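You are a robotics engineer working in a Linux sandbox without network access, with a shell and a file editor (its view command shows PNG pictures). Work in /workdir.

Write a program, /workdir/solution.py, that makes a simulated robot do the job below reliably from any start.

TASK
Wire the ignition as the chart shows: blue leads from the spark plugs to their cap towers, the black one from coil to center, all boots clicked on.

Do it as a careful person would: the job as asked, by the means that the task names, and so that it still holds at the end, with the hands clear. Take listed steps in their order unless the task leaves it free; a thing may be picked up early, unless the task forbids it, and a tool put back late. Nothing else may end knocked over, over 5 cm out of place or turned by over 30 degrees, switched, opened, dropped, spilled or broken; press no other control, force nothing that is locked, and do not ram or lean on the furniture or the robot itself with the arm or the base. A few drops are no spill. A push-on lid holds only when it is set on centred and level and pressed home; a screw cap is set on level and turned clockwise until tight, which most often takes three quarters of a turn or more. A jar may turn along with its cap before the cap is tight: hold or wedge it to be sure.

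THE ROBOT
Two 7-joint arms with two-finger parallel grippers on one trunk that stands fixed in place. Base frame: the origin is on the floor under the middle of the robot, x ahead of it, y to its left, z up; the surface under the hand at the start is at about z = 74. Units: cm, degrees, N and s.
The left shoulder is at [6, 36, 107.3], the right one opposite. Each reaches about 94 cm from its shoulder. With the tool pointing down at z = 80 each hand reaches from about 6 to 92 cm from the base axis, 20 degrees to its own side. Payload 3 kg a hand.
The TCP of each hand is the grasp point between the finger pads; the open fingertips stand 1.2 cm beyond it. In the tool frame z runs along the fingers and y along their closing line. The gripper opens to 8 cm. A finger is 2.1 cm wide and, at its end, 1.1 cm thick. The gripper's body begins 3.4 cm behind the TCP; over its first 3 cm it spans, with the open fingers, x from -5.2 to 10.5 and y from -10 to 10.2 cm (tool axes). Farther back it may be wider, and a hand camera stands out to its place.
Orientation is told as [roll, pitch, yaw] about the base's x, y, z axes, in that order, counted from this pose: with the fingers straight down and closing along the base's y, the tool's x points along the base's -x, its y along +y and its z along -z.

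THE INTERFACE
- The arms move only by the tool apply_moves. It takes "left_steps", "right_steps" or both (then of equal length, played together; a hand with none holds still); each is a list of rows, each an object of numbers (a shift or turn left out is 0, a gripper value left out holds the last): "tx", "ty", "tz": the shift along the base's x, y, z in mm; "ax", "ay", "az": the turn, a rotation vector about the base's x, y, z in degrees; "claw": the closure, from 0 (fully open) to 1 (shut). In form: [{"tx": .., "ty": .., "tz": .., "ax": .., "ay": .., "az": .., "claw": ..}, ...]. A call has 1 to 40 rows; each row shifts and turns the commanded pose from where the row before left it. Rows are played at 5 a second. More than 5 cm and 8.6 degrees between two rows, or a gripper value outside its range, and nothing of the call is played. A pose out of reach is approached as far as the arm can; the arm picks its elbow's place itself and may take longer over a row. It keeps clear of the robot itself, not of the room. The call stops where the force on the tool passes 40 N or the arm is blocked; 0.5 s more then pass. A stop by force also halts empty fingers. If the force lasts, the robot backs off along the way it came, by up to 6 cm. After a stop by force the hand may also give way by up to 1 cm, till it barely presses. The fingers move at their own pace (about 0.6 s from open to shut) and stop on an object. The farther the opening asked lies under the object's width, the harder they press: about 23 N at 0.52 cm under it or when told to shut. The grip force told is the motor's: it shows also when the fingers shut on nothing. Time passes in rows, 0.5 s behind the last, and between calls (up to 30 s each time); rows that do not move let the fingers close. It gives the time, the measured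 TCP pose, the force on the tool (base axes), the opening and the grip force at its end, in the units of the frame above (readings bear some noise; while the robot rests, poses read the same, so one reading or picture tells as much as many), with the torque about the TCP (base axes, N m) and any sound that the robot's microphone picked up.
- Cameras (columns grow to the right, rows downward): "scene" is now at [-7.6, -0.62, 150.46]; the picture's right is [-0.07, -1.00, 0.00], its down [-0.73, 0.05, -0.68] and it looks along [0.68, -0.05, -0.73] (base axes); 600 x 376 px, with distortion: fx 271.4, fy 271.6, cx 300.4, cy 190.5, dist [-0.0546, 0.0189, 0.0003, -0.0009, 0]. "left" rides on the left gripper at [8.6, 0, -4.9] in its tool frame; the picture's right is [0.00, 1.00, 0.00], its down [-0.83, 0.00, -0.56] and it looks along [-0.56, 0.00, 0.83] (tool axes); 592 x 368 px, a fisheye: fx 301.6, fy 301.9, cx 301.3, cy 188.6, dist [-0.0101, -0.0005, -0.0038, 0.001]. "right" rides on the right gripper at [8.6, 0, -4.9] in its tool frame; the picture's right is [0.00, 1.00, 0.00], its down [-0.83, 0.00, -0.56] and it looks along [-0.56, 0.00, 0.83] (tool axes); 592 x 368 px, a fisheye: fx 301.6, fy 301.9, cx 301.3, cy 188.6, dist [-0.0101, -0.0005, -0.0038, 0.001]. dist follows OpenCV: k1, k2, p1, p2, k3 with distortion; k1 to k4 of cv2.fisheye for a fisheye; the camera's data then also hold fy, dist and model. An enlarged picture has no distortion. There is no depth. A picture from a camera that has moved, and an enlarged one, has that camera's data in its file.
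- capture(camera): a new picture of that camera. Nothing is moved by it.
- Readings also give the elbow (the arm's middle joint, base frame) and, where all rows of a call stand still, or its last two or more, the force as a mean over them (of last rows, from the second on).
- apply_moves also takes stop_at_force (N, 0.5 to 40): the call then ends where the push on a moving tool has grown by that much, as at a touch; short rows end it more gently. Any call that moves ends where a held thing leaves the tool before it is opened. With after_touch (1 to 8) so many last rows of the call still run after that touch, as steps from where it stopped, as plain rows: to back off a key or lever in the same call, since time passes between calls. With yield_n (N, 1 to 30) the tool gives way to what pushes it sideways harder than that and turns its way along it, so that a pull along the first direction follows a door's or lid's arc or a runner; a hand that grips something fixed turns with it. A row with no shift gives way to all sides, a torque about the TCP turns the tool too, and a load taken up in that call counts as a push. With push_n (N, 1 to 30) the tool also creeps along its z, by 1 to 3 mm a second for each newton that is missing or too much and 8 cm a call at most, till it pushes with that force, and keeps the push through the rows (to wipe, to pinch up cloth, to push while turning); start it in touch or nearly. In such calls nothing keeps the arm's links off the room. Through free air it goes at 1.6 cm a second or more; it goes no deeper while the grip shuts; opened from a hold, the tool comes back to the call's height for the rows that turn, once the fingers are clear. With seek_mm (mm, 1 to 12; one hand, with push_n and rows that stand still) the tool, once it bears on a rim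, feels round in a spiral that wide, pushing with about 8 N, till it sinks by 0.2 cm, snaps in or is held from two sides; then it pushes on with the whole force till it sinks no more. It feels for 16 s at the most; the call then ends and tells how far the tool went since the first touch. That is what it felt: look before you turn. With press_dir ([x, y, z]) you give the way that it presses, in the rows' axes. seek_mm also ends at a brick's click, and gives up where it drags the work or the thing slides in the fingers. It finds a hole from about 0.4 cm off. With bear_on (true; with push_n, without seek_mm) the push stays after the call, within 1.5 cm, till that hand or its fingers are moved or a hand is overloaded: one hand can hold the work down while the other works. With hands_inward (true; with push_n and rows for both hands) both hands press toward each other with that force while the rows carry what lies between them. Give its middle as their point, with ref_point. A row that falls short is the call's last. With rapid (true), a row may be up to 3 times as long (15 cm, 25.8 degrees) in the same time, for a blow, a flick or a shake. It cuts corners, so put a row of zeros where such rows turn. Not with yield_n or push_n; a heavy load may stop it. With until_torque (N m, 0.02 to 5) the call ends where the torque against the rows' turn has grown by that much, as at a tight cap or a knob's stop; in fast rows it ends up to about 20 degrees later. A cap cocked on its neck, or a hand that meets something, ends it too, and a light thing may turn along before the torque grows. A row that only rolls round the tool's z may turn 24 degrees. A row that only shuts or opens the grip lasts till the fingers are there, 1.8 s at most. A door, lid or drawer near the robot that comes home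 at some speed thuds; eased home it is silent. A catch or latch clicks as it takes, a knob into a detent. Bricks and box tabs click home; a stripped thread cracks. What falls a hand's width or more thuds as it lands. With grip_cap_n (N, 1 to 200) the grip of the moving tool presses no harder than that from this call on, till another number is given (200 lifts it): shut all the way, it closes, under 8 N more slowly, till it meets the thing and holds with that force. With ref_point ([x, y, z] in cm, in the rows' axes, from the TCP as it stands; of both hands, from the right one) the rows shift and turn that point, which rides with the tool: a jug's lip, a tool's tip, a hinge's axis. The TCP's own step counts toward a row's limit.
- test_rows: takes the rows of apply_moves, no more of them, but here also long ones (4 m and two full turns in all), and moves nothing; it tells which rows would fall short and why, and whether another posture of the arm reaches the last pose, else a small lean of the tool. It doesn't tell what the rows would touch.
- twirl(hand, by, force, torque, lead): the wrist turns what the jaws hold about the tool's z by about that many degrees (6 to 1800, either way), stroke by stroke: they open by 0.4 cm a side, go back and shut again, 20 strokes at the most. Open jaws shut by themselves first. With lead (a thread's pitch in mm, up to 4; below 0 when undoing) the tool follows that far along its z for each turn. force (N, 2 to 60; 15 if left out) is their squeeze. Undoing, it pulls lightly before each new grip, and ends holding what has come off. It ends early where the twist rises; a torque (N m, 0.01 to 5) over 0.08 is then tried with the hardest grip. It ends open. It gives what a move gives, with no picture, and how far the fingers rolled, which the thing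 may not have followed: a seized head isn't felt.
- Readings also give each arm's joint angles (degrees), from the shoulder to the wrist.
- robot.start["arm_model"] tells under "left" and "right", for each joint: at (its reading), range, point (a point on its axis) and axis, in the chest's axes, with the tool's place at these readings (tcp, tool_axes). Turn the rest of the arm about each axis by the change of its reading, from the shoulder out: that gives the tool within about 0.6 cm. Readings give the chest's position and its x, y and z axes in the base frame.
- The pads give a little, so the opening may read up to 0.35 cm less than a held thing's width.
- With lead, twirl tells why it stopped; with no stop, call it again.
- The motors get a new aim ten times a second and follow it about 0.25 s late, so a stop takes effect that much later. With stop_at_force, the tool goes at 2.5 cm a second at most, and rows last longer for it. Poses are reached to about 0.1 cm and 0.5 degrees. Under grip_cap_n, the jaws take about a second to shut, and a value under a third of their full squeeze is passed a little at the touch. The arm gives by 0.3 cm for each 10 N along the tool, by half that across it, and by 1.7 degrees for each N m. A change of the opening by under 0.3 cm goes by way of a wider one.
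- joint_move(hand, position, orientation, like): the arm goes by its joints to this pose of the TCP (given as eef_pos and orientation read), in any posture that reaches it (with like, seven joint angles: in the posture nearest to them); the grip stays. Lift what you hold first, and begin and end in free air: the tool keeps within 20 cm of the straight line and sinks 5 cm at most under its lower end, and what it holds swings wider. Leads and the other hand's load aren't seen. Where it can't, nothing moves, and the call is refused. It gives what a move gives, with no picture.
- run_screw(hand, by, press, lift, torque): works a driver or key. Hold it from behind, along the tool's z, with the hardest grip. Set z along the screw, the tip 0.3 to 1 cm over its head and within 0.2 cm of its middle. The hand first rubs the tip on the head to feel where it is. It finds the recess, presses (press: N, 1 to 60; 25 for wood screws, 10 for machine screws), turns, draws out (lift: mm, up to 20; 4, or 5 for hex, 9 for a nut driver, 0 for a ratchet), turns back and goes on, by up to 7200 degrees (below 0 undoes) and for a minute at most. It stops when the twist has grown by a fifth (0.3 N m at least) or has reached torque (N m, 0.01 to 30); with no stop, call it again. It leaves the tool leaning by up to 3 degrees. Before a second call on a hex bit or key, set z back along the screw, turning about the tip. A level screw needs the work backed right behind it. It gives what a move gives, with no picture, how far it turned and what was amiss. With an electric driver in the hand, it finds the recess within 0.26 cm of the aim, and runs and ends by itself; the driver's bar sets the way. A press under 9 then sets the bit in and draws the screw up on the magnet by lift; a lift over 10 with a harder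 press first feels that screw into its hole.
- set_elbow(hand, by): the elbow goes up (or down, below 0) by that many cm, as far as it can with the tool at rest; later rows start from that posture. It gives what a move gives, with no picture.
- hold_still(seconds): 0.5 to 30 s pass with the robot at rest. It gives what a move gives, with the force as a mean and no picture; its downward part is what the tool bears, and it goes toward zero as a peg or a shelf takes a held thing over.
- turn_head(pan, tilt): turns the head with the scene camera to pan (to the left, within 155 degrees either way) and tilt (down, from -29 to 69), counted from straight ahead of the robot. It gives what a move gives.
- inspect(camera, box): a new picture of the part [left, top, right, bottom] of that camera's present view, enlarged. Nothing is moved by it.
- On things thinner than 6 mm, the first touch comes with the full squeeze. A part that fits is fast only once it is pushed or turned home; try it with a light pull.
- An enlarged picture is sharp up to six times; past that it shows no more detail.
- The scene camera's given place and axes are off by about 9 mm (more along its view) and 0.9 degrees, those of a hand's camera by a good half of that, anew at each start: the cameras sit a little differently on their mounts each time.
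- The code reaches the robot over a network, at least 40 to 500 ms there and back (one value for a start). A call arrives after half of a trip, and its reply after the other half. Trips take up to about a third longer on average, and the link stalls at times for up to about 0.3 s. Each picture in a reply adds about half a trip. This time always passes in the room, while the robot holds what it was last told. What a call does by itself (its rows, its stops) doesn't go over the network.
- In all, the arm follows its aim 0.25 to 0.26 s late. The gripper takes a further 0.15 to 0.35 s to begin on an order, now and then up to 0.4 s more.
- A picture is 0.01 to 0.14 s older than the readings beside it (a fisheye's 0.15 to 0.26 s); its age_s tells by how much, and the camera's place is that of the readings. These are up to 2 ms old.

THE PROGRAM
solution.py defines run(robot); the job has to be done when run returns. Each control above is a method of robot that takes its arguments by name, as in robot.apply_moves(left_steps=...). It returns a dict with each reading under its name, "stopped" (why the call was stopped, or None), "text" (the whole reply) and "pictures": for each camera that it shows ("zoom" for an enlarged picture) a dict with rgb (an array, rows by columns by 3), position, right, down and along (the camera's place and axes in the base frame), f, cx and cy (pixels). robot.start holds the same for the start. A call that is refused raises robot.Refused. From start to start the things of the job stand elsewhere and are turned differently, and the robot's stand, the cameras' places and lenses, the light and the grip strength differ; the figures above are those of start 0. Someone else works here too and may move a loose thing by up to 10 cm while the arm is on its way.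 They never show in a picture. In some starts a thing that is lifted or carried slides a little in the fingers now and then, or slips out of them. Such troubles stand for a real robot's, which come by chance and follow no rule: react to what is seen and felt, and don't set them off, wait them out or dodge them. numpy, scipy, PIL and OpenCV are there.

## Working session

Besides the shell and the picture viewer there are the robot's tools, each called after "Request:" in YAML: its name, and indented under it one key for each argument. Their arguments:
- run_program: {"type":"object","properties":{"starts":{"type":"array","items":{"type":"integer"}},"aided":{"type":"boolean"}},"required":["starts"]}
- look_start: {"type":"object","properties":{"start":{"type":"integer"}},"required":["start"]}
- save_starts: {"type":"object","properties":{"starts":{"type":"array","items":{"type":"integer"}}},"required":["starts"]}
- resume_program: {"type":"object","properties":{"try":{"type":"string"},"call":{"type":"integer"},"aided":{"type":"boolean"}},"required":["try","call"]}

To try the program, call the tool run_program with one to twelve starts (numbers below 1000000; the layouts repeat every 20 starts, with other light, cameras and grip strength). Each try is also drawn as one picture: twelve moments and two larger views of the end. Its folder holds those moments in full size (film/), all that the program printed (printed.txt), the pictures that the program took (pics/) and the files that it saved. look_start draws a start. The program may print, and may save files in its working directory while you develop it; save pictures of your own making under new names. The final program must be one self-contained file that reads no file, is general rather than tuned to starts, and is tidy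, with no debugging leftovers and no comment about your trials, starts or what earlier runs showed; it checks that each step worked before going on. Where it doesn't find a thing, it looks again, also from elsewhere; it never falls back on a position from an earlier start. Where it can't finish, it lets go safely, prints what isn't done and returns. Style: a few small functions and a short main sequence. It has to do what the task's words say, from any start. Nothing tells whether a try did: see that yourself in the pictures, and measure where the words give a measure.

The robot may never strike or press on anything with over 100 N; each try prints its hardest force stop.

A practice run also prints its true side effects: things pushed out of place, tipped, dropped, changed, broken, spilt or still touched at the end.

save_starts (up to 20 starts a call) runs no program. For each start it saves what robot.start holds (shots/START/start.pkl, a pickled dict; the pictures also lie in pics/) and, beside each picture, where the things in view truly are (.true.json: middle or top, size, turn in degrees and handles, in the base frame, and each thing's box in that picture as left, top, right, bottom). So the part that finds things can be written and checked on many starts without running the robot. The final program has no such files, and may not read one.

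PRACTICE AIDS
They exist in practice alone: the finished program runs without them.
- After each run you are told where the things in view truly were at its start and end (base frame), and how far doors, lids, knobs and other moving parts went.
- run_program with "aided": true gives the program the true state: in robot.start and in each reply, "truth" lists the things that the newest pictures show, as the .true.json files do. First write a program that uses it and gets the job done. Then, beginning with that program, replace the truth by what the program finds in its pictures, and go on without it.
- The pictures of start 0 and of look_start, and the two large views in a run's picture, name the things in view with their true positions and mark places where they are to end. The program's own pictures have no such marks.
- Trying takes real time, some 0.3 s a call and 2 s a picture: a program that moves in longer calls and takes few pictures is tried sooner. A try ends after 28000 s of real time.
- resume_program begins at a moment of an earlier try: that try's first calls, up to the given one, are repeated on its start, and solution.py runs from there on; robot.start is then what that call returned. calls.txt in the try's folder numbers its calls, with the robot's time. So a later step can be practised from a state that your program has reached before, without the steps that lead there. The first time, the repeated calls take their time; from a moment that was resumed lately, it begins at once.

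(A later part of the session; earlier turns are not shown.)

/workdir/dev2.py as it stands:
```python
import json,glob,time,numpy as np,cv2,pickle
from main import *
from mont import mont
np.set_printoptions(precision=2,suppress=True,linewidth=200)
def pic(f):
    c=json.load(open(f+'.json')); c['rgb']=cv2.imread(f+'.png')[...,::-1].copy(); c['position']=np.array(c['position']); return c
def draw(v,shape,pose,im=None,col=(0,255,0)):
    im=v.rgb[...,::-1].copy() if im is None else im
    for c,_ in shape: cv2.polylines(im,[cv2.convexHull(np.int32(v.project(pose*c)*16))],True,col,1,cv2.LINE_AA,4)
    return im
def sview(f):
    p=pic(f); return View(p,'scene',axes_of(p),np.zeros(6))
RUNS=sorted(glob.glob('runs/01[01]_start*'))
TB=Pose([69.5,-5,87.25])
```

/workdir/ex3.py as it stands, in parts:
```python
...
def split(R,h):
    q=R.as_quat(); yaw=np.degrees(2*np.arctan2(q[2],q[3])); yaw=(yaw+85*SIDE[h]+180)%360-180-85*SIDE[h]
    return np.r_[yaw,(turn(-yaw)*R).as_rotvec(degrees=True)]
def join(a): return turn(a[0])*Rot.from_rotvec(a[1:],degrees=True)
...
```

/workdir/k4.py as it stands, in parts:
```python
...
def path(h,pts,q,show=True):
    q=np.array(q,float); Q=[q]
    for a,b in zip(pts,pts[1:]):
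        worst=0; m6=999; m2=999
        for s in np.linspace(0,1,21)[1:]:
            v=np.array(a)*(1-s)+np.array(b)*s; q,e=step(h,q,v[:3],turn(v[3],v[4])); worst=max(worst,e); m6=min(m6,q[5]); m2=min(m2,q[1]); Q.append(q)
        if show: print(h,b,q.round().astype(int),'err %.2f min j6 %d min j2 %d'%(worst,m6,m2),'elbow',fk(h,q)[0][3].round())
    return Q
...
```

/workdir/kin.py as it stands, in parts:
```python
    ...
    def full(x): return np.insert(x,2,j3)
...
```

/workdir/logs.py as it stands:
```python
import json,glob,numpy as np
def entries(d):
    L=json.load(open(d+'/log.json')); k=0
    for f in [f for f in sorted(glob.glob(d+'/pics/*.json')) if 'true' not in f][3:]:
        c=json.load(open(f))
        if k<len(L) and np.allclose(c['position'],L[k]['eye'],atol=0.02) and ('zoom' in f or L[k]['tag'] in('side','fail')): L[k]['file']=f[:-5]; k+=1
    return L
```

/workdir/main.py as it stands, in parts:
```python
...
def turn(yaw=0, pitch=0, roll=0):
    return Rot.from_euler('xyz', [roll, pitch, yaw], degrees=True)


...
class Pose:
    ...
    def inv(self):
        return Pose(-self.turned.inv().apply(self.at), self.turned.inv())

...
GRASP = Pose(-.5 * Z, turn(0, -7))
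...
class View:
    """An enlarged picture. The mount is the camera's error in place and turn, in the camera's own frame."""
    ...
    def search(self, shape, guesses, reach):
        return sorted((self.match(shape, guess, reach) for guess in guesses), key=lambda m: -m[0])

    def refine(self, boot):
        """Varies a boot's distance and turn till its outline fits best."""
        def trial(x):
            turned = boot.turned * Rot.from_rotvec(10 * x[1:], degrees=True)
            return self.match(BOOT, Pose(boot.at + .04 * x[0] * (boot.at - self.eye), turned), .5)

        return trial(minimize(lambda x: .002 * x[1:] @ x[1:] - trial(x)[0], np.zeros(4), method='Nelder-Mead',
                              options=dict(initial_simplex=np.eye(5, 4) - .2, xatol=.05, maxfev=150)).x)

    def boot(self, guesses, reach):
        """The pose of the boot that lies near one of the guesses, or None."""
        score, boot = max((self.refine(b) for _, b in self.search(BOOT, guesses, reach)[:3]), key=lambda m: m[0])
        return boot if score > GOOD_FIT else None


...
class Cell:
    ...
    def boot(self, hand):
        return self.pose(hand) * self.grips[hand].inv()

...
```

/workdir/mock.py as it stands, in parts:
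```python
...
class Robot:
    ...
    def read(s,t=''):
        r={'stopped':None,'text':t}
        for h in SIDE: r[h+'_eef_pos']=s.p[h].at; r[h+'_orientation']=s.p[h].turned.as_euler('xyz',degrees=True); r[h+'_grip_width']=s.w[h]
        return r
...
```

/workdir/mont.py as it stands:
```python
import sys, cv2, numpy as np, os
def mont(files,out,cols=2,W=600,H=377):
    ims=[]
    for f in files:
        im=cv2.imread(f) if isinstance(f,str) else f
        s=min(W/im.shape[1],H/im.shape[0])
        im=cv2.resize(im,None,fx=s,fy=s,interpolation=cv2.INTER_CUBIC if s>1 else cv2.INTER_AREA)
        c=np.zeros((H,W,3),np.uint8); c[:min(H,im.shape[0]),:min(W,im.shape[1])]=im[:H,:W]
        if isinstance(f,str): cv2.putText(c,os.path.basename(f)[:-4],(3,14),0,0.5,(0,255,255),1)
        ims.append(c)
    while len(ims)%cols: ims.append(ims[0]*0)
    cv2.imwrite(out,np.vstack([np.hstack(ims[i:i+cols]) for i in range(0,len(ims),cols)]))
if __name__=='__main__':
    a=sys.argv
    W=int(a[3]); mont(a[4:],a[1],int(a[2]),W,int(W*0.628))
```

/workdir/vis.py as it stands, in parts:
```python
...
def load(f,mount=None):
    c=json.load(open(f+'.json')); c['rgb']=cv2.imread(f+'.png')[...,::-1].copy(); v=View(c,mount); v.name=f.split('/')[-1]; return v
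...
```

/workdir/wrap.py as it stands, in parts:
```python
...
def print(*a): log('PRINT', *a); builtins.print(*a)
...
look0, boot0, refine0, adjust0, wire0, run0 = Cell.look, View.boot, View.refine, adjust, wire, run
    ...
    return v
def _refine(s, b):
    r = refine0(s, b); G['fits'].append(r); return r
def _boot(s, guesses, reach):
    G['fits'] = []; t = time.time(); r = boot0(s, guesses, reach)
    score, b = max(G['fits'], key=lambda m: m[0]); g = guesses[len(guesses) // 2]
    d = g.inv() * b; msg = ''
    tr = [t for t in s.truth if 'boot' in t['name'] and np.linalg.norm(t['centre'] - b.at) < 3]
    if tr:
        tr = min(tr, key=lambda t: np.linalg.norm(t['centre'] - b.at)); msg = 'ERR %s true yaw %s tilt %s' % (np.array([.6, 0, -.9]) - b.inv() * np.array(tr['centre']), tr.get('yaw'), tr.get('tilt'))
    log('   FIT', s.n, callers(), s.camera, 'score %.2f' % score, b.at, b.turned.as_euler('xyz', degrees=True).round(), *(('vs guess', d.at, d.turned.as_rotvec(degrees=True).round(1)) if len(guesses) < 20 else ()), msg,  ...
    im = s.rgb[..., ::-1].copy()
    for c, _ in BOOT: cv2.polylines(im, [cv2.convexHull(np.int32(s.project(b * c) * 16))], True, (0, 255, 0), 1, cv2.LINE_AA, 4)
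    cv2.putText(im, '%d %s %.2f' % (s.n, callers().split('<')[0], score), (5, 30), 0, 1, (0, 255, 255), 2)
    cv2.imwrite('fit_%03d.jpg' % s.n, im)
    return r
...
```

View /workdir/runs/017_start0/film.png

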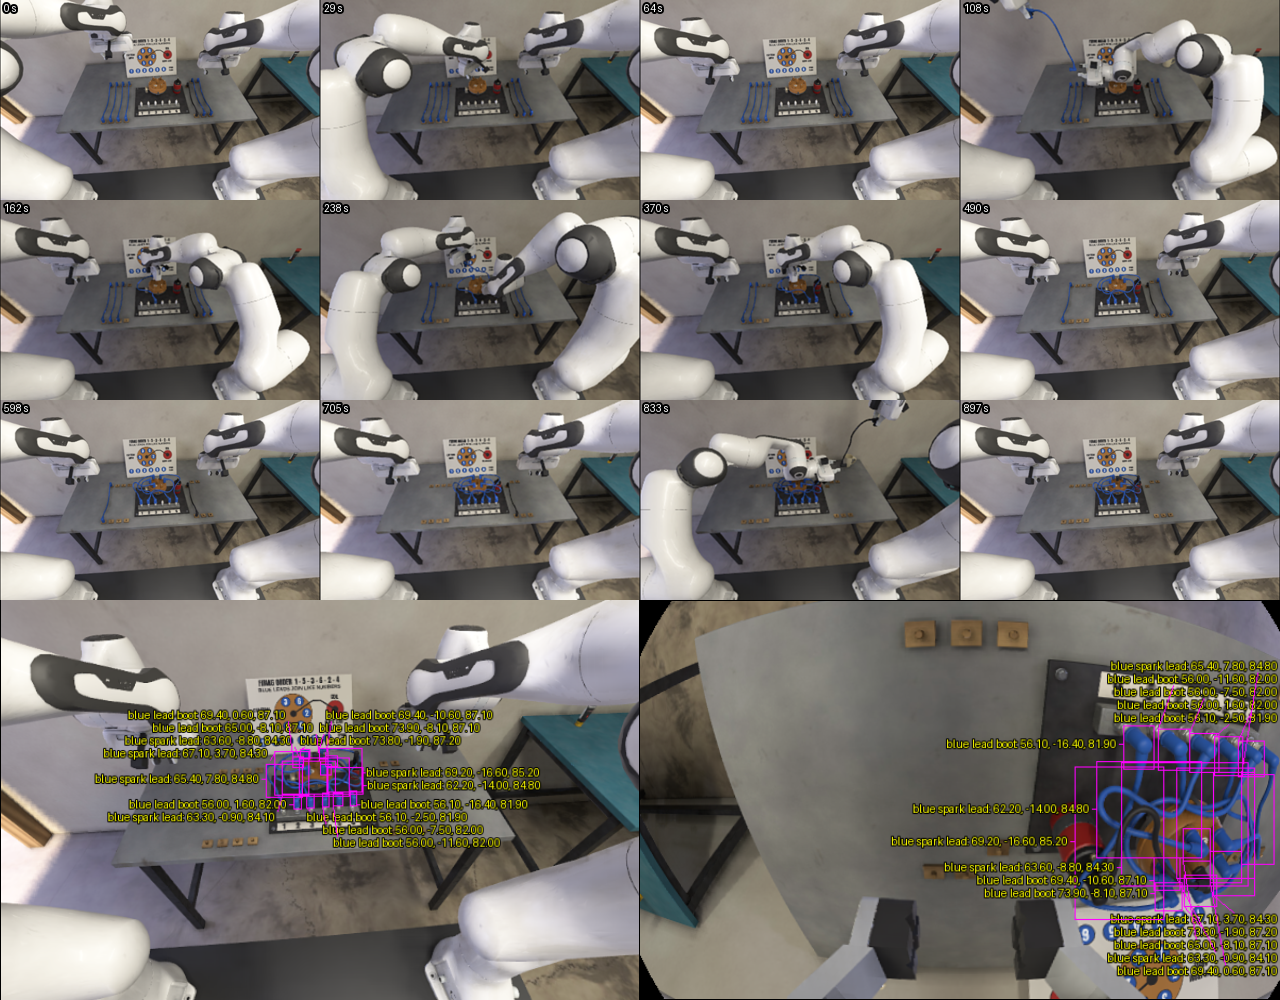

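```bash
cd /workdir && cat > fits.py <<'EOF'
import re,sys,glob,numpy as np,collections
np.set_printoptions(precision=2,suppress=True,linewidth=200)
D=collections.defaultdict(list)
for r in sys.argv[1:]:
    for l in open(r+'/out.txt'):
        if l.startswith('LEAD'): col='black' if 'coil' in l else 'blue'
        if 'FIT' in l:
            w=l.split(); a=[np.array(x.split(),float) for x in re.findall(r'\[([^\]]*)\]',l)]
            vs=np.r_[a[2],a[3]] if 'vs guess' in l else np.full(6,np.nan); err=a[-1] if 'ERR' in l else np.full(3,np.nan)
            D[col,w[2]].append(np.r_[float(w[5]),vs,err])
import warnings; warnings.simplefilter('ignore')
for k,a in sorted(D.items()):
    a=np.array(a); print(k,len(a),'min score',a[:,0].min()); print('     mean',np.nanmean(a,0)); print('     sd  ',np.nanstd(a,0)); print('     max ',np.nanmax(abs(a),0))
EOF
python3 fits.py runs/017_start*; cat runs/017_start*/out.txt | grep "click_on<fit" | grep -v -E "FIT|release" | grep -E "stopped|heard|felt|seek" | cut -c1-290 | awk 'NR%3==0' | head -20
```

```text
('black', 'catch') 5 min score 0.56
     mean [ 0.58  0.18 -0.01 -0.1   0.12  4.14  0.52   nan   nan   nan]
     sd   [0.01 0.36 0.11 0.56 0.95 0.97 0.29  nan  nan  nan]
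     max  [0.6  0.62 0.19 0.77 1.4  5.8  1.    nan  nan  nan]
('black', 'check_grip<catch') 10 min score 0.47
     mean [ 0.5  -0.1  -0.01  0.11 -0.43  4.26 -0.6    nan   nan   nan]
     sd   [0.03 0.14 0.08 0.06 0.56 4.28 3.49  nan  nan  nan]
     max  [ 0.56  0.36  0.12  0.24  1.3  14.1   6.1    nan   nan   nan]
('black', 'check_grip<click_on<fit') 8 min score 0.47
     mean [ 0.51 -0.05  0.    0.08  0.05  0.93  0.64   nan   nan   nan]
     sd   [0.04 0.14 0.14 0.06 0.66 4.79 4.42  nan  nan  nan]
     max  [0.57 0.24 0.26 0.16 1.5  8.7  5.8   nan  nan  nan]
('black', 'pick') 3 min score 0.61
     mean [0.62  nan  nan  nan  nan  nan  nan  nan  nan  nan]
     sd   [0.01  nan  nan  nan  nan  nan  nan  nan  nan  nan]
     max  [0.63  nan  nan  nan  nan  nan  nan  nan  nan  nan]
('black', 'seize<catch') 5 min score 0.55
     mean [ 0.57 -0.06  0.    0.08  0.12 -2.   -0.32   nan   nan   nan]
     sd   [0.01 0.06 0.01 0.06 0.28 0.85 0.19  nan  nan  nan]
     max  [0.59 0.13 0.02 0.15 0.6  2.9  0.6   nan  nan  nan]
('black', 'seize<pick') 3 min score 0.61
     mean [ 0.62 -0.01  0.01  0.07  0.27 -0.2   0.07   nan   nan   nan]
     sd   [0.01 0.03 0.02 0.01 0.12 0.08 0.26  nan  nan  nan]
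     max  [0.63 0.06 0.03 0.08 0.4  0.3  0.3   nan  nan  nan]
('black', 'seize<unplug') 2 min score 0.56
     mean [ 0.56  0.2   0.03 -0.27 -0.3   0.45  2.65   nan   nan   nan]
     sd   [0.   0.01 0.05 0.02 0.3  0.95 2.65  nan  nan  nan]
     max  [0.57 0.21 0.08 0.28 0.6  1.4  5.3   nan  nan  nan]
('blue', 'catch') 18 min score 0.59
     mean [ 0.61 -0.25 -0.08 -0.08  0.29 -0.43 -0.15  0.18  0.02 -0.17]
     sd   [0.01 0.21 0.18 0.11 0.8  1.02 0.42 0.05 0.03 0.08]
     max  [0.63 0.8  0.64 0.44 2.4  2.2  1.   0.27 0.07 0.31]
('blue', 'check_grip<catch') 36 min score 0.5
     mean [ 0.54 -0.01  0.01  0.01  0.01  1.81 -1.73  0.09 -0.01 -0.08]
     sd   [0.02 0.12 0.07 0.08 0.41 3.2  2.7  0.08 0.04 0.07]
     max  [0.58 0.29 0.18 0.27 1.   7.6  7.7  0.23 0.1  0.23]
('blue', 'check_grip<click_on<fit') 36 min score 0.49
     mean [ 0.55 -0.05  0.    0.03  0.04  1.62 -0.57  0.05 -0.01 -0.07]
     sd   [0.03 0.14 0.07 0.1  0.48 2.8  3.03 0.08 0.05 0.06]
     max  [0.6  0.48 0.21 0.33 1.4  7.1  7.4  0.2  0.14 0.18]
('blue', 'pick') 18 min score 0.63
     mean [ 0.65   nan   nan   nan   nan   nan   nan  0.1  -0.02 -0.08]
     sd   [0.01  nan  nan  nan  nan  nan  nan 0.03 0.05 0.07]
     max  [0.67  nan  nan  nan  nan  nan  nan 0.18 0.09 0.23]
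('blue', 'seize<catch') 18 min score 0.55
     mean [ 0.57 -0.02  0.01  0.08 -0.07  0.58 -0.22  0.16  0.02 -0.1 ]
     sd   [0.01 0.09 0.05 0.06 0.32 1.71 0.37 0.1  0.03 0.1 ]
     max  [0.59 0.23 0.15 0.18 0.9  3.5  1.1  0.41 0.07 0.34]
('blue', 'seize<pick') 18 min score 0.62
     mean [ 0.64  0.    0.01  0.05  0.09  0.24  0.09  0.11 -0.01 -0.05]
     sd   [0.01 0.03 0.02 0.05 0.16 0.63 0.16 0.02 0.03 0.03]
     max  [0.65 0.08 0.04 0.17 0.4  1.3  0.4  0.14 0.07 0.09]
#166 247.6 click_on<fit ('r', [55.58, -16.48, 82.28], [0, -7, 8], [0, 1, 1], 1.72) heard: snap
#242 373.6 click_on<fit ('r', [69.51, 0.03, 87.44], [0, -7, 105], [-1, 3, 0], 1.73) heard: snap
#354 569.2 click_on<fit ('l', [55.49, 6.53, 82.32], [-2, -13, 34], [0, -3, 1], 1.73) heard: snap
#428 696.3 click_on<fit ('l', [65.16, -7.48, 87.48], [0, -7, -106], [0, -1, 1], 1.74) heard: snap
#541 886.8 click_on<fit ('r', [70.62, -19.48, 88.01], [2, -12, 173], [-1, 2, 0], 1.73) heard: snap
#169 303.5 click_on<fit ('r', [55.6, -16.49, 82.32], [0, -7, 8], [0, 1, 2], 1.71) heard: snap
#243 451.2 click_on<fit ('r', [69.4, 0.37, 87.66], [0, -7, 104], [-2, 0, 1], 1.71) heard: snap
#355 682.9 click_on<fit ('l', [55.52, 6.5, 82.23], [0, -7, 28], [4, -1, 0], 1.72) heard: snap
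#429 833.4 click_on<fit ('l', [65.18, -7.56, 87.37], [0, -7, -105], [-3, 0, 1], 1.73) heard: snap
#542 1058.5 click_on<fit ('r', [70.35, -19.5, 88.17], [0, -7, -180], [-4, -1, 0], 1.72) heard: snap
#171 274.7 click_on<fit ('r', [55.52, -16.49, 82.27], [0, -7, 8], [-1, 0, 1], 1.72) heard: snap
#245 407.1 click_on<fit ('r', [69.49, 0.05, 87.38], [0, -7, 106], [-3, -1, 1], 1.7) heard: snap
#357 615.8 click_on<fit ('l', [55.61, 6.58, 82.33], [0, -7, 28], [-1, 3, 2], 1.75) heard: snap
#431 747.9 click_on<fit ('l', [65.14, -7.63, 87.39], [0, -6, -105], [-2, 1, 2], 1.7) heard: snap
```

```bash
cd /workdir && f=$(ls runs/017_start0/fit_*.jpg); python3 mont.py v/a.png 8 240 $(echo "$f" | head -8) $(echo "$f" | tail -16) && python3 - <<'EOF'
import glob,sys
sys.path.insert(0,'/workdir')
from mont import mont
import cv2
f=sorted(glob.glob('/workdir/runs/017_start0/fit_*.jpg'))
mont([cv2.imread(x) for x in f[:8]+f[-16:]],'/workdir/v/a.png',6,280,280)
EOF
```

```text
(no output)
```

View /workdir/v/a.png

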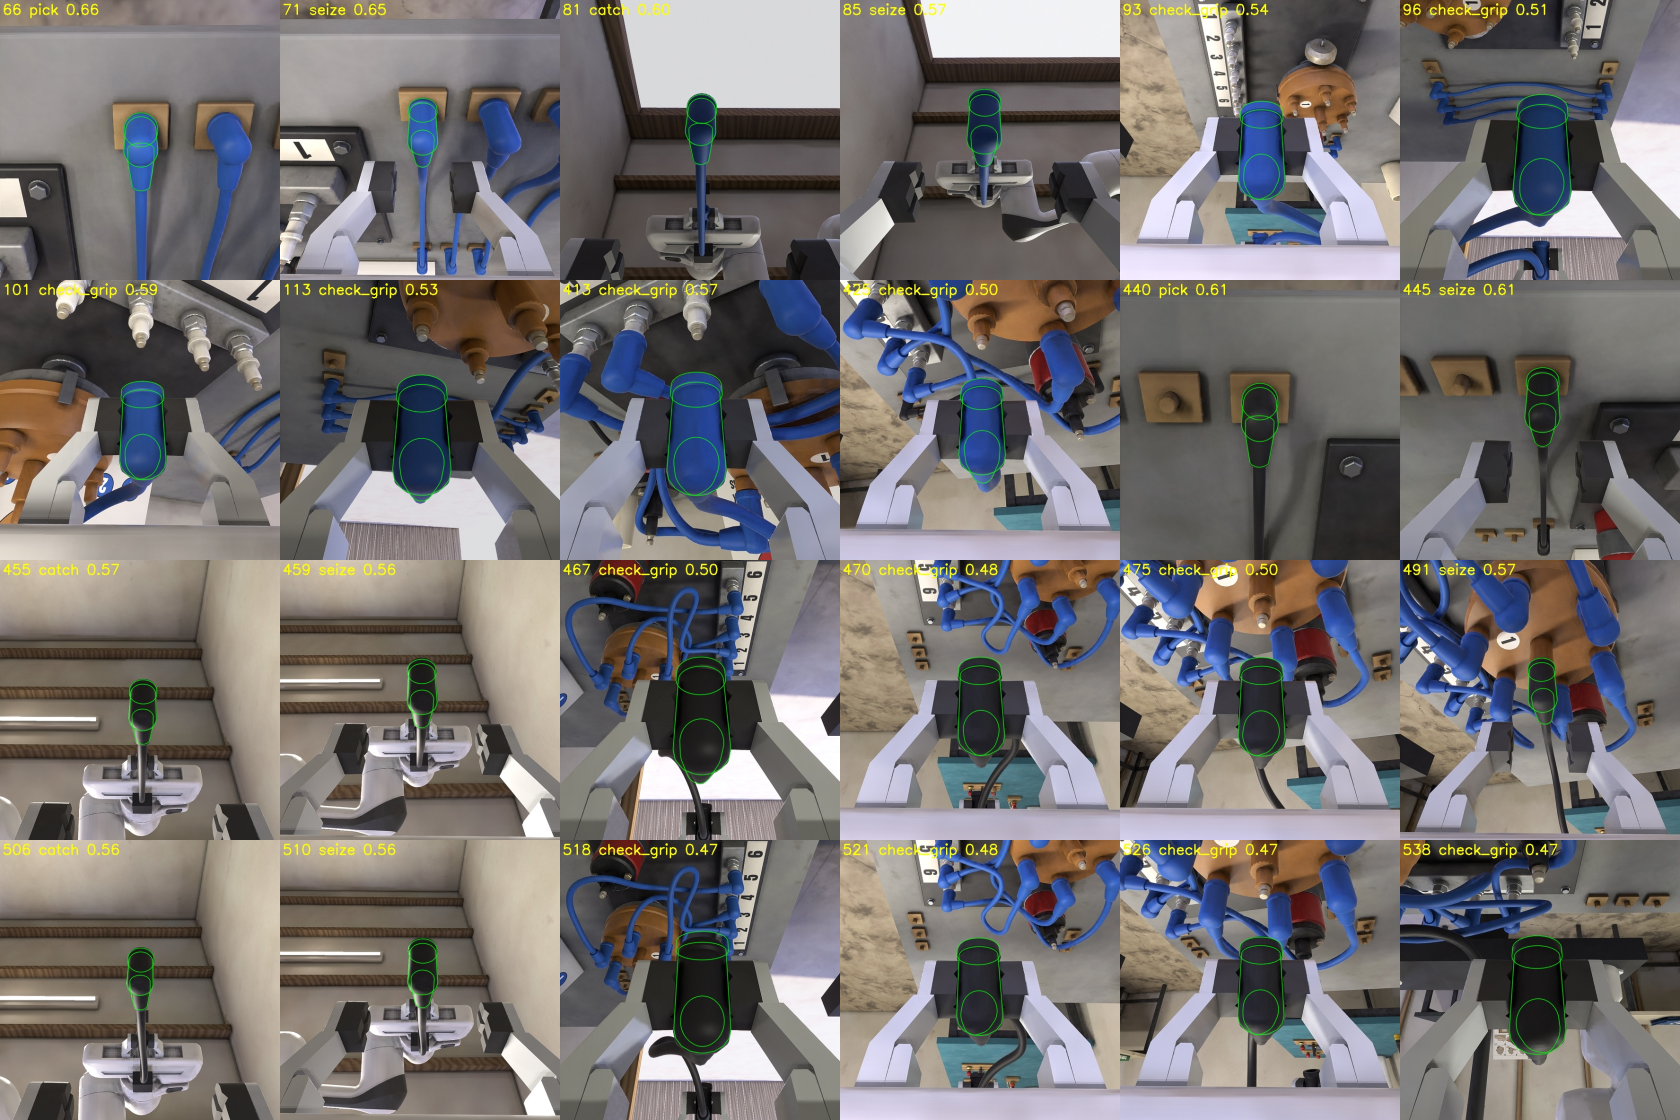

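```bash
cd /workdir && python3 - <<'EOF'
import json,glob,numpy as np
from scipy.spatial.transform import Rotation as Rot
np.set_printoptions(precision=2,suppress=True,linewidth=200)
from logs import entries
for r in sorted(glob.glob('runs/01[1-5]_start*')):
    try: L=entries(r)
    except Exception as e: continue
    for e in L:
        if e['tag'] in('held','hover','caught') and e['truth']:
            t=min(e['truth'],key=lambda t:np.linalg.norm(np.array(t['centre'])-e['pos']))
            H=Rot.from_euler('xyz',e['rpy'],degrees=True); d=H.inv().apply(np.array(t['centre'])-e['pos'])
            if np.linalg.norm(d)<3 and np.linalg.norm(abs(d)-[.6,0,.35])>.42: print(r,e['tag'],e['hand'],d,'rpy',e['rpy'],t.get('yaw'),t.get('tilt'),e['width'],e.get('file','')[-8:])
EOF
grep -h "check_grip" runs/017_start*/out.txt | awk '{print}' | python3 -c "
import sys,re,numpy as np
for l in sys.stdin:
    if 'FIT' not in l: continue
    a=[np.array(x.split(),float) for x in re.findall(r'\[([^\]]*)\]',l)]
    if np.linalg.norm(a[2])>.33 or np.linalg.norm(a[3])>8: print(l[:220].strip())
"
```

```text
runs/011_start3 hover right [ 0.46  0.12 -1.2 ] rpy [0.1, -15.1, 28.2] 37.0 9 1.74 171_zoom
runs/011_start3 held right [ 2.49  0.05 -0.1 ] rpy [-0.1, 11.9, -12.3] 173.0 44 2.27 242_zoom
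runs/011_start3 hover right [ 2.6   0.09 -0.04] rpy [-0.4, 12.3, -12.0] 174.0 44 2.28 255_zoom
runs/011_start9 hover right [ 0.35 -0.01 -0.86] rpy [0.1, -14.7, 27.6] 27.0 3 1.68 061_zoom
runs/015_start3 held right [ 0.31 -0.02 -2.  ] rpy [0.2, -7.3, 0.2] -1.0 1 1.61 077_zoom
runs/015_start3 held right [ 0.33 -0.03 -1.93] rpy [0.2, -6.7, 90.0] 88.0 2 1.61 090_zoom
runs/015_start3 hover right [ 0.29  0.06 -1.97] rpy [0.0, -7.1, 7.9] 7.0 1 1.61 108_zoom
runs/015_start4 hover right [ 0.15 -0.02 -0.76] rpy [0.2, -7.1, 104.9] 105.0 2 1.7 058_zoom
FIT 227 check_grip<click_on<fit left score 0.58 [ 55.49 -11.76  87.7 ] [-1.  7. 21.] vs guess [0.05 0.01 0.  ] [-0.5  7.1 -7.4] ERR [ 0.06 -0.02 -0.16] true yaw 28.0 tilt 1 1.9s
FIT 281 check_grip<catch left score 0.51 [ 60.02  18.1  102.73] [ -0.   7. -95.] vs guess [ 0.17  0.07 -0.01] [-0.1  7.6 -4.8] ERR [ 0.11 -0.02 -0.22] true yaw -91.0 tilt 0 3.0s
FIT 284 check_grip<catch right score 0.57 [ 60.04  -8.18 102.78] [ 0.  4. 88.] vs guess [-0.19  0.09  0.27] [ 0.5  3.9 -2.1] ERR [ 0.17 -0.05 -0.15] true yaw 90.0 tilt 1 3.5s
FIT 289 check_grip<click_on<fit right score 0.60 [55.09  2.25 88.05] [  1.   4. -24.] vs guess [-0.48  0.02  0.33] [1.4 4.6 4.3] ERR [-0.12 -0.01 -0.1 ] true yaw -28.0 tilt 1 3.4s
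FIT 351 check_grip<click_on<fit left score 0.53 [55.42  6.68 87.66] [-0.  6. 22.] vs guess [-0.03  0.09  0.04] [-0.2  6.2 -6. ]  3.5s
FIT 475 check_grip<click_on<fit left score 0.50 [69.48 -4.86 94.83] [  -1.    7. -116.] vs guess [-0.04 -0.03  0.13] [-0.2  7.2 -5.7]  2.4s
FIT 518 check_grip<catch right score 0.47 [ 60.04 -27.9  102.78] [ 0. 14. 90.] vs guess [ 0.08 -0.03  0.08] [-0.3 14.1  0.2]  2.8s
FIT 521 check_grip<catch left score 0.48 [ 59.86  -2.02 102.77] [ -2.   7. -96.] vs guess [ 0.04 -0.08  0.11] [-1.3  7.  -5.7]  2.6s
FIT 538 check_grip<click_on<fit right score 0.47 [ 70.26 -19.27  93.51] [  -1.   -9. -174.] vs guess [ 0.23 -0.17  0.11] [-0.7 -8.7  5.8]  3.5s
FIT 104 check_grip<click_on<fit left score 0.59 [55.55 -2.7  87.66] [-1.  5. 21.] vs guess [ 0.07  0.01 -0.03] [-0.4  4.7 -6.9] ERR [-0.01 -0.12  0.01] true yaw 28.0 tilt 3 2.0s
FIT 223 check_grip<catch left score 0.53 [ 60.13  -1.95 102.6 ] [ -1.   3. -98.] vs guess [-0.01 -0.   -0.  ] [-0.4  3.8 -7.7] ERR [ 0.01 -0.06 -0.13] true yaw -90.0 tilt 0 2.6s
FIT 240 check_grip<click_on<fit right score 0.57 [69.49 -0.37 92.52] [  0.  -0. 106.] vs guess [-0.37  0.1  -0.26] [ 0.3 -0.   0.6] ERR [ 0.03  0.07 -0.08] true yaw 105.0 tilt 1 3.2s
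FIT 471 check_grip<catch left score 0.56 [ 59.94  -1.79 102.71] [  0.   4. -86.] vs guess [-0.3  -0.06  0.14] [0.4 3.7 4.1]  2.9s
FIT 522 check_grip<catch left score 0.54 [ 59.97  -1.51 102.83] [  0.   4. -84.] vs guess [-0.36 -0.06  0.24] [0.4 4.3 6.1]  2.8s
FIT 116 check_grip<click_on<fit right score 0.55 [73.94 -2.96 93.02] [ -1.   5. 103.] vs guess [-0.34  0.03  0.13] [-0.4  5.3 -1.8] ERR [-0.05 -0.02 -0.14] true yaw 105.0 tilt 0 3.0s
```

```bash
cd /workdir && python3 - <<'EOF'
s=open('main.py').read()
s=s.replace("def refine(self, boot):\n        \"\"\"Varies a boot's distance and turn till its outline fits best.\"\"\"","def refine(self, boot, stiffness):\n        \"\"\"Varies a boot's distance and, against the stiffness, its turn till its outline fits best.\"\"\"")
s=s.replace("lambda x: .002 * x[1:] @ x[1:]","lambda x: stiffness * x[1:] @ x[1:]")
s=s.replace("def boot(self, guesses, reach):","def boot(self, guesses, reach, stiffness=.002):")
s=s.replace("self.refine(b) for","self.refine(b, stiffness) for")
open('main.py','w').write(s)
s=open('wrap.py').read()
s=s.replace("def _refine(s, b):\n    r = refine0(s, b)","def _refine(s, *a):\n    r = refine0(s, *a)").replace("def _boot(s, guesses, reach):","def _boot(s, guesses, *a):").replace("boot0(s, guesses, reach)","boot0(s, guesses, *a)")
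open('wrap.py','w').write(s)
EOF
cat >> dev2.py <<'EOF'
def looks(r,who=''):
    for f in sorted(glob.glob(r+'/look_*.json')):
        e=json.load(open(f)); n=f[-8:-5]
        if who not in e['who']: continue
        v=View(pic(f'{r}/pics/{n}_zoom'),e['camera'],np.array(e['frame']),np.array(e['mount'])); v.n=int(n); v.e=e; v.point=np.array(e['point'])
        if e['hand']: v.hand=Pose(e['hand'][0],turn(*e['hand'][1][::-1]))
        yield v
EOF
cat > t12.py <<'EOF'
from dev2 import *
import sys
V=[v for r in ('runs/017_start0','runs/017_start3') for v in looks(r,'check_grip')]
for st in map(float,sys.argv[1:]):
    E=[];K=[]
    for v in V:
        g=v.hand*GRASP.inv(); b=v.boot([g],2,st); d=g.inv()*b
        tr=[t for t in v.e['truth'] if 'boot' in t['name'] and np.linalg.norm(t['centre']-g.at)<2]
        if tr: E.append(np.r_[np.array([.5,0,-.85])-b.inv()*np.array(tr[0]['centre']),d.turned.as_rotvec(degrees=True)])
        elif v.n>440: K.append(np.r_[d.at,d.turned.as_rotvec(degrees=True)])
    for a in (E,K): a=np.array(a); print(st,len(a),a.mean(0),a.std(0),abs(a).max(0))
EOF
python3 t12.py .02 > a.txt & python3 t12.py .06; wait; cat a.txt
```

```text
Traceback (most recent call last):
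  File "/workdir/t12.py", line 3, in <module>
    V=[v for r in ('runs/017_start0','runs/017_start3') for v in looks(r,'check_grip')]
                                                                 ~~~~~^^^^^^^^^^^^^^^^
  File "/workdir/dev2.py", line 19, in looks
    v=View(pic(f'{r}/pics/{n}_zoom'),e['camera'],np.array(e['frame']),np.array(e['mount'])); v.n=int(n); v.e=e; v.point=np.array(e['point'])
           ~~~^^^^^^^^^^^^^^^^^^^^^^
  File "/workdir/dev2.py", line 6, in pic
    c=json.load(open(f+'.json')); c['rgb']=cv2.imread(f+'.png')[...,::-1].copy(); c['position']=np.array(c['position']); return c
                ~~~~^^^^^^^^^^^
FileNotFoundError: [Errno 2] No such file or directory: 'runs/017_start0/pics/093_zoom.json'
Traceback (most recent call last):
  File "/workdir/t12.py", line 3, in <module>
    V=[v for r in ('runs/017_start0','runs/017_start3') for v in looks(r,'check_grip')]
                                                                 ~~~~~^^^^^^^^^^^^^^^^
  File "/workdir/dev2.py", line 19, in looks
    v=View(pic(f'{r}/pics/{n}_zoom'),e['camera'],np.array(e['frame']),np.array(e['mount'])); v.n=int(n); v.e=e; v.point=np.array(e['point'])
           ~~~^^^^^^^^^^^^^^^^^^^^^^
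  File "/workdir/dev2.py", line 6, in pic
    c=json.load(open(f+'.json')); c['rgb']=cv2.imread(f+'.png')[...,::-1].copy(); c['position']=np.array(c['position']); return c
                ~~~~^^^^^^^^^^^
FileNotFoundError: [Errno 2] No such file or directory: 'runs/017_start0/pics/093_zoom.json'
```

```bash
cd /workdir && for s in 0 3 7; do ls runs/017_start$s/pics | grep png | wc -l;  ls runs/017_start$s/pics | grep zoom.png | tr '\n' ' '; echo; ls runs/017_start$s | grep look | tr '\n' ' ' | cut -c1-300; echo; done; du -sh runs; df -h . | tail -1
```

```text
165
006_zoom.png 009_zoom.png 015_zoom.png 021_zoom.png 026_zoom.png 032_zoom.png 042_zoom.png 048_zoom.png 054_zoom.png 060_zoom.png 068_zoom.png 071_zoom.png 077_zoom.png 083_zoom.png 096_zoom.png 101_zoom.png 111_zoom.png 114_zoom.png 120_zoom.png 134_zoom.png 145_zoom.png 150_zoom.png 156_zoom.png 167_zoom.png 172_zoom.png 181_zoom.png 184_zoom.png 190_zoom.png 203_zoom.png 216_zoom.png 221_zoom.png 227_zoom.png 238_zoom.png 242_zoom.png 251_zoom.png 254_zoom.png 259_zoom.png 272_zoom.png 283_zoom.png 288_zoom.png 293_zoom.png 304_zoom.png 309_zoom.png 317_zoom.png 320_zoom.png 326_zoom.png 338_zoom.png 349_zoom.png 354_zoom.png 359_zoom.png 370_zoom.png 374_zoom.png 383_zoom.png 386_zoom.png 391_zoom.png 404_zoom.png 414_zoom.png 419_zoom.png 424_zoom.png 435_zoom.png 439_zoom.png 447_zoom.png 450_zoom.png 456_zoom.png 468_zoom.png 479_zoom.png 484_zoom.png 489_zoom.png 500_zoom.png 504_zoom.png 512_zoom.png 515_zoom.png 520_zoom.png 537_zoom.png 552_zoom.png 557_zoom.png 565_zoom.png 568_zoom.png 573_zoom.png 586_zoom.png 596_zoom.png 
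look_006.json look_009.json look_014.json look_019.json look_024.json look_029.json look_037.json look_042.json look_047.json look_052.json look_058.json look_061.json look_066.json look_071.json look_081.json look_085.json look_093.json look_096.json look_101.json look_113.json look_123.json look_1

165
011_zoom.png 014_zoom.png 020_zoom.png 026_zoom.png 032_zoom.png 038_zoom.png 049_zoom.png 055_zoom.png 061_zoom.png 067_zoom.png 075_zoom.png 078_zoom.png 084_zoom.png 090_zoom.png 103_zoom.png 108_zoom.png 118_zoom.png 121_zoom.png 127_zoom.png 141_zoom.png 152_zoom.png 157_zoom.png 163_zoom.png 174_zoom.png 179_zoom.png 188_zoom.png 191_zoom.png 197_zoom.png 210_zoom.png 221_zoom.png 226_zoom.png 232_zoom.png 243_zoom.png 247_zoom.png 256_zoom.png 259_zoom.png 265_zoom.png 278_zoom.png 288_zoom.png 293_zoom.png 298_zoom.png 309_zoom.png 314_zoom.png 322_zoom.png 325_zoom.png 331_zoom.png 343_zoom.png 354_zoom.png 359_zoom.png 364_zoom.png 375_zoom.png 379_zoom.png 387_zoom.png 391_zoom.png 396_zoom.png 409_zoom.png 419_zoom.png 424_zoom.png 429_zoom.png 440_zoom.png 444_zoom.png 452_zoom.png 455_zoom.png 461_zoom.png 473_zoom.png 484_zoom.png 489_zoom.png 494_zoom.png 504_zoom.png 509_zoom.png 517_zoom.png 520_zoom.png 525_zoom.png 542_zoom.png 557_zoom.png 562_zoom.png 570_zoom.png 573_zoom.png 578_zoom.png 590_zoom.png 601_zoom.png 
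look_009.json look_012.json look_017.json look_022.json look_027.json look_032.json look_040.json look_045.json look_050.json look_055.json look_061.json look_064.json look_069.json look_074.json look_084.json look_088.json look_096.json look_099.json look_104.json look_116.json look_126.json look_1

155
011_zoom.png 014_zoom.png 020_zoom.png 026_zoom.png 031_zoom.png 038_zoom.png 048_zoom.png 054_zoom.png 059_zoom.png 066_zoom.png 074_zoom.png 077_zoom.png 083_zoom.png 089_zoom.png 102_zoom.png 107_zoom.png 116_zoom.png 120_zoom.png 126_zoom.png 140_zoom.png 154_zoom.png 159_zoom.png 165_zoom.png 176_zoom.png 181_zoom.png 190_zoom.png 193_zoom.png 199_zoom.png 212_zoom.png 223_zoom.png 228_zoom.png 234_zoom.png 245_zoom.png 249_zoom.png 258_zoom.png 261_zoom.png 266_zoom.png 279_zoom.png 290_zoom.png 295_zoom.png 300_zoom.png 311_zoom.png 316_zoom.png 324_zoom.png 327_zoom.png 333_zoom.png 345_zoom.png 356_zoom.png 361_zoom.png 366_zoom.png 377_zoom.png 381_zoom.png 389_zoom.png 393_zoom.png 398_zoom.png 410_zoom.png 421_zoom.png 426_zoom.png 431_zoom.png 442_zoom.png 446_zoom.png 454_zoom.png 457_zoom.png 462_zoom.png 475_zoom.png 486_zoom.png 491_zoom.png 496_zoom.png 507_zoom.png 511_zoom.png 519_zoom.png 522_zoom.png 527_zoom.png 540_zoom.png 550_zoom.png 554_zoom.png 
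look_009.json look_012.json look_017.json look_022.json look_027.json look_032.json look_040.json look_045.json look_050.json look_055.json look_061.json look_064.json look_069.json look_074.json look_084.json look_088.json look_096.json look_099.json look_104.json look_116.json look_128.json look_1

813M	runs
/dev/vda        252G  2.3G   79G   3% /
```

```bash
cd /workdir && python3 - <<'EOF'
s=open('dev2.py').read()
s=s.replace("for f in sorted(glob.glob(r+'/look_*.json')):","num=lambda f:int(''.join(c for c in f.split('/')[-1] if c.isdigit()))\n    for f,z in zip(sorted(glob.glob(r+'/look_*.json'),key=num),sorted(glob.glob(r+'/pics/*_zoom.png'),key=num)):").replace("n=f[-8:-5]","n=num(f)").replace("pic(f'{r}/pics/{n}_zoom')","pic(z[:-4])")
open('dev2.py','w').write(s)
EOF
export OMP_NUM_THREADS=1; python3 t12.py .02 > a.txt & python3 t12.py .06; wait; cat a.txt
```

```text
0.06 40 [-0.06  0.01 -0.01  0.08  0.56 -0.18] [0.09 0.04 0.06 0.34 2.33 0.8 ] [0.23 0.1  0.15 0.99 5.03 2.25]
0.06 14 [-0.12  0.02  0.09 -0.23  1.33  0.46] [0.16 0.06 0.11 0.26 2.18 1.04] [0.47 0.14 0.34 0.72 6.1  2.7 ]
0.02 40 [-0.05  0.   -0.02  0.08  1.1  -0.29] [0.09 0.04 0.05 0.33 2.65 1.34] [0.21 0.11 0.16 1.03 5.39 3.02]
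0.02 14 [-0.06  0.02  0.07 -0.36  2.92 -0.88] [0.18 0.06 0.11 0.39 2.9  1.61] [0.47 0.14 0.34 1.42 6.94 3.57]
```

```bash
cd /workdir && grep -h -E "^#.* park<" runs/017_start3/out.txt | cut -c1-120 | sed -n 1,24p; sed -n '/LEAD lead 6/,/LEAD lead 5/p' runs/017_start0/out.txt | cut -c1-200 | grep -v FIT
```

```text
#2 4.2 park<park_empty ('r', [52.05, -33.98, 104.99], [0, 0, 0], [0, 0, 1], 8.0)
#3 5.3 park<park_empty ('r', [51.97, -33.98, 105.02], [0, 0, 0], [0, -1, 1], 8.0)
#5 9.4 park<park_empty ('l', [52.05, 33.99, 104.83], [0, 0, 0], [0, 0, 0], 8.0)
#6 10.6 park<park_empty ('l', [52.01, 33.94, 105.01], [0, 0, 0], [-1, 0, 0], 8.0)
#34 48.5 park<survey ('l', [52.0, 34.14, 105.03], [0, 0, 0], [0, 1, 0], 8.0)
#35 49.7 park<survey ('l', [52.0, 33.97, 105.01], [0, 0, 0], [0, 0, 0], 8.0)
#57 78.2 park<survey ('r', [51.96, -33.99, 105.07], [0, 0, 0], [0, 1, 1], 8.0)
#58 79.3 park<survey ('r', [51.99, -34.07, 104.94], [0, 0, 0], [1, -1, 0], 8.0)
#110 187.2 park<fit ('l', [51.94, 33.98, 104.89], [0, 0, 0], [0, 0, 1], 2.75)
#111 188.6 park<fit ('l', [51.95, 34.03, 105.02], [0, 0, 0], [0, -1, 1], 2.75)
#122 210.7 park<park_empty ('r', [51.84, -34.06, 104.92], [0, 0, 0], [-1, 1, -1], 2.74)
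#123 212.1 park<park_empty ('r', [52.01, -34.09, 105.05], [0, 0, 0], [0, -1, 1], 2.74)
#172 309.1 park<fit ('r', [51.85, -33.94, 105.01], [0, 0, 0], [0, 1, -1], 2.74)
#173 310.5 park<fit ('r', [52.0, -34.0, 105.02], [0, 0, 0], [1, -1, 0], 2.74)
#184 331.3 park<park_empty ('l', [51.9, 33.89, 105.14], [0, 0, 0], [0, 0, 0], 2.74)
#185 332.6 park<park_empty ('l', [51.93, 34.01, 104.97], [0, 0, 0], [0, 0, -1], 2.74)
#234 432.8 park<fit ('l', [51.97, 34.0, 105.06], [0, 0, 0], [-1, -1, 0], 2.71)
#235 434.8 park<fit ('l', [52.01, 34.02, 105.03], [0, 0, 0], [0, 1, 0], 2.71)
#246 458.2 park<park_empty ('r', [51.88, -33.93, 104.97], [0, 0, 0], [0, 0, 0], 2.72)
#247 459.5 park<park_empty ('r', [52.03, -34.01, 105.03], [0, 0, 0], [0, 0, 0], 2.72)
#296 562.4 park<fit ('r', [52.03, -34.01, 105.06], [0, 0, 0], [-1, 0, 1], 2.72)
#297 564.1 park<fit ('r', [52.02, -33.99, 105.08], [0, 0, 0], [-2, 0, 0], 2.72)
#308 586.7 park<park_empty ('l', [52.03, 34.09, 104.89], [0, 0, 0], [0, 0, 0], 2.74)
#309 588.2 park<park_empty ('l', [52.02, 34.01, 105.03], [0, 0, 0], [0, 1, -1], 2.74)
LEAD lead 6 [ 55.45 -16.45  82.93] [73.8  -7.48 88.03]
#118 164.2 release<park<park_empty ('r', [73.78, -2.68, 87.36], [0, -7, 105], [1, 1, 0], 2.73)
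#119 168.3 park<park_empty ('r', [52.03, -33.93, 105.06], [0, 0, 0], [0, 0, 0], 2.73)
#120 169.5 park<park_empty ('r', [52.04, -34.01, 105.06], [0, 0, 0], [0, -1, 0], 2.73)
#124 171.6 release<pick ('l', [51.96, 34.0, 104.98], [0, 0, 0], [1, 0, -1], 2.74)
#125 173.9 pick ('l', [47.99, 21.79, 89.05], [0, 0, 0], [0, 0, 0], 2.74)
#129 182.7 pick ('l', [46.94, 21.27, 88.93], [0, -7, 0], [0, 0, 0], 2.74)
#130 183.9 seize<pick ('l', [46.36, 21.31, 80.64], [-1, -7, 0], [0, 0, 0], 2.74)
#134 187.2 seize<pick ('l', [46.82, 21.34, 79.38], [0, -7, 0], [0, -1, 0], 2.74)
#135 187.9 seize<pick ('l', [46.77, 21.25, 79.39], [0, -7, 0], [1, 0, 0], 2.74)
#136 189.6 seize<pick ('l', [46.98, 21.32, 76.71], [0, -6, 0], [1, 0, 1], 2.74)
#137 191.0 seize<pick ('l', [47.01, 21.33, 76.61], [0, -6, 0], [0, 1, 0], 1.75)
#138 198.0 hang ('l', [57.91, 30.09, 133.56], [0, -7, -90], [0, -1, -1], 1.75)
#139 199.5 release<catch ('r', [52.04, -34.02, 104.99], [0, 0, 0], [0, 0, -1], 5.65)
#140 205.7 catch ('r', [57.88, 9.03, 104.22], [179, -79, -89], [-1, -1, 0], 5.65)
#144 213.7 seize<catch ('r', [57.92, 14.84, 105.02], [-179, -78, -91], [0, 0, -1], 5.65)
#148 217.6 seize<catch ('r', [57.89, 16.03, 105.49], [178, -80, -89], [0, 0, 1], 5.65)
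#149 218.3 seize<catch ('r', [57.91, 16.08, 105.56], [174, -81, -85], [0, 1, 0], 5.65)
#150 220.0 seize<catch ('r', [57.82, 18.75, 105.96], [178, -80, -89], [0, 1, 2], 5.65)
#151 221.6 seize<catch ('r', [57.83, 18.74, 105.85], [177, -80, -88], [0, 0, 0], 1.73)
#152 225.9 spread<catch ('l', [59.98, 18.1, 102.28], [0, -7, -90], [0, 0, -1], 1.75) ('r', [59.9, -7.97, 102.34], [0, -7, 90], [-1, 0, -1], 1.73)
#159 238.5 fit ('l', [74.62, 2.62, 97.31], [0, -6, -135], [0, 0, 0], 1.74) ('r', [55.52, -16.53, 87.17], [0, -7, 9], [0, -1, 1], 1.72)
#160 239.2 click_on<fit ('r', [55.39, -16.27, 87.26], [0, -7, 8], [0, 0, 0], 1.72)
#164 244.5 click_on<fit ('r', [55.51, -16.44, 84.8], [0, -7, 8], [0, 0, 0], 1.72)
#165 245.3 click_on<fit ('r', [55.44, -16.25, 84.65], [0, -7, 9], [1, 0, 0], 1.72)
#166 247.6 click_on<fit ('r', [55.58, -16.48, 82.28], [0, -7, 8], [0, 1, 1], 1.72) heard: snap
#167 248.8 release<click_on<fit ('r', [55.58, -16.49, 82.27], [0, -7, 8], [0, 0, 0], 2.72)
#168 249.6 release<park<fit ('r', [55.58, -16.48, 82.28], [0, -7, 8], [0, 0, 0], 2.72)
#169 252.1 park<fit ('r', [52.05, -34.0, 105.02], [0, 0, 0], [0, 0, 0], 2.72)
#170 253.2 park<fit ('r', [52.03, -33.99, 105.06], [0, 0, 0], [-1, 0, 1], 2.72)
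#171 256.1 fit ('l', [73.77, -7.38, 92.5], [0, -7, -81], [0, 0, 0], 1.74)
#172 256.9 click_on<fit ('l', [73.78, -7.25, 92.17], [0, -6, -80], [1, 0, 0], 1.74)
#176 261.7 click_on<fit ('l', [73.87, -7.46, 90.0], [0, -7, -80], [1, 0, 0], 1.74)
#177 262.5 click_on<fit ('l', [73.74, -7.31, 89.82], [0, -7, -80], [0, 0, -1], 1.74)
#178 264.9 click_on<fit ('l', [73.82, -7.47, 87.42], [0, -7, -80], [-1, 1, 18], 1.74) heard: snap
#179 266.7 release<click_on<fit ('l', [73.82, -7.47, 87.42], [0, -7, -80], [0, 0, 0], 2.73)
LEAD lead 5 [ 55.46 -11.85  82.93] [69.48  0.03 88.03]
```

```bash
cd /workdir && python3 - <<'EOF'
import re,glob,numpy as np
np.set_printoptions(precision=2,suppress=True,linewidth=200)
A=[]
for r in glob.glob('runs/017*'):
    L=open(r+'/out.txt').read().split('\n')
    for i,l in enumerate(L):
        if l.startswith('LEAD'): seats=[np.array(x.split(),float) for x in re.findall(r'\[([^\]]*)\]',l)]
        if 'snap' in l:
            P=[np.array(re.search(r'\[([^\]]*)\]',L[i-k]).group(1).split(','),float) for k in (2,1,0)]
            s=min(seats,key=lambda s:np.linalg.norm(s-P[2]))
            A.append([np.linalg.norm((p-s)[:2]) for p in P]+[P[2][2]-s[2]])
A=np.array(A); print(len(A),np.median(A,0),np.percentile(A,90,axis=0),A.max(0),A.min(0))
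EOF
```

```text
44 [ 0.09  0.1   0.11 -0.66] [ 0.29  0.19  0.28 -0.57] [ 0.56  0.45  0.41 -0.41] [ 0.03  0.    0.02 -0.98]
```

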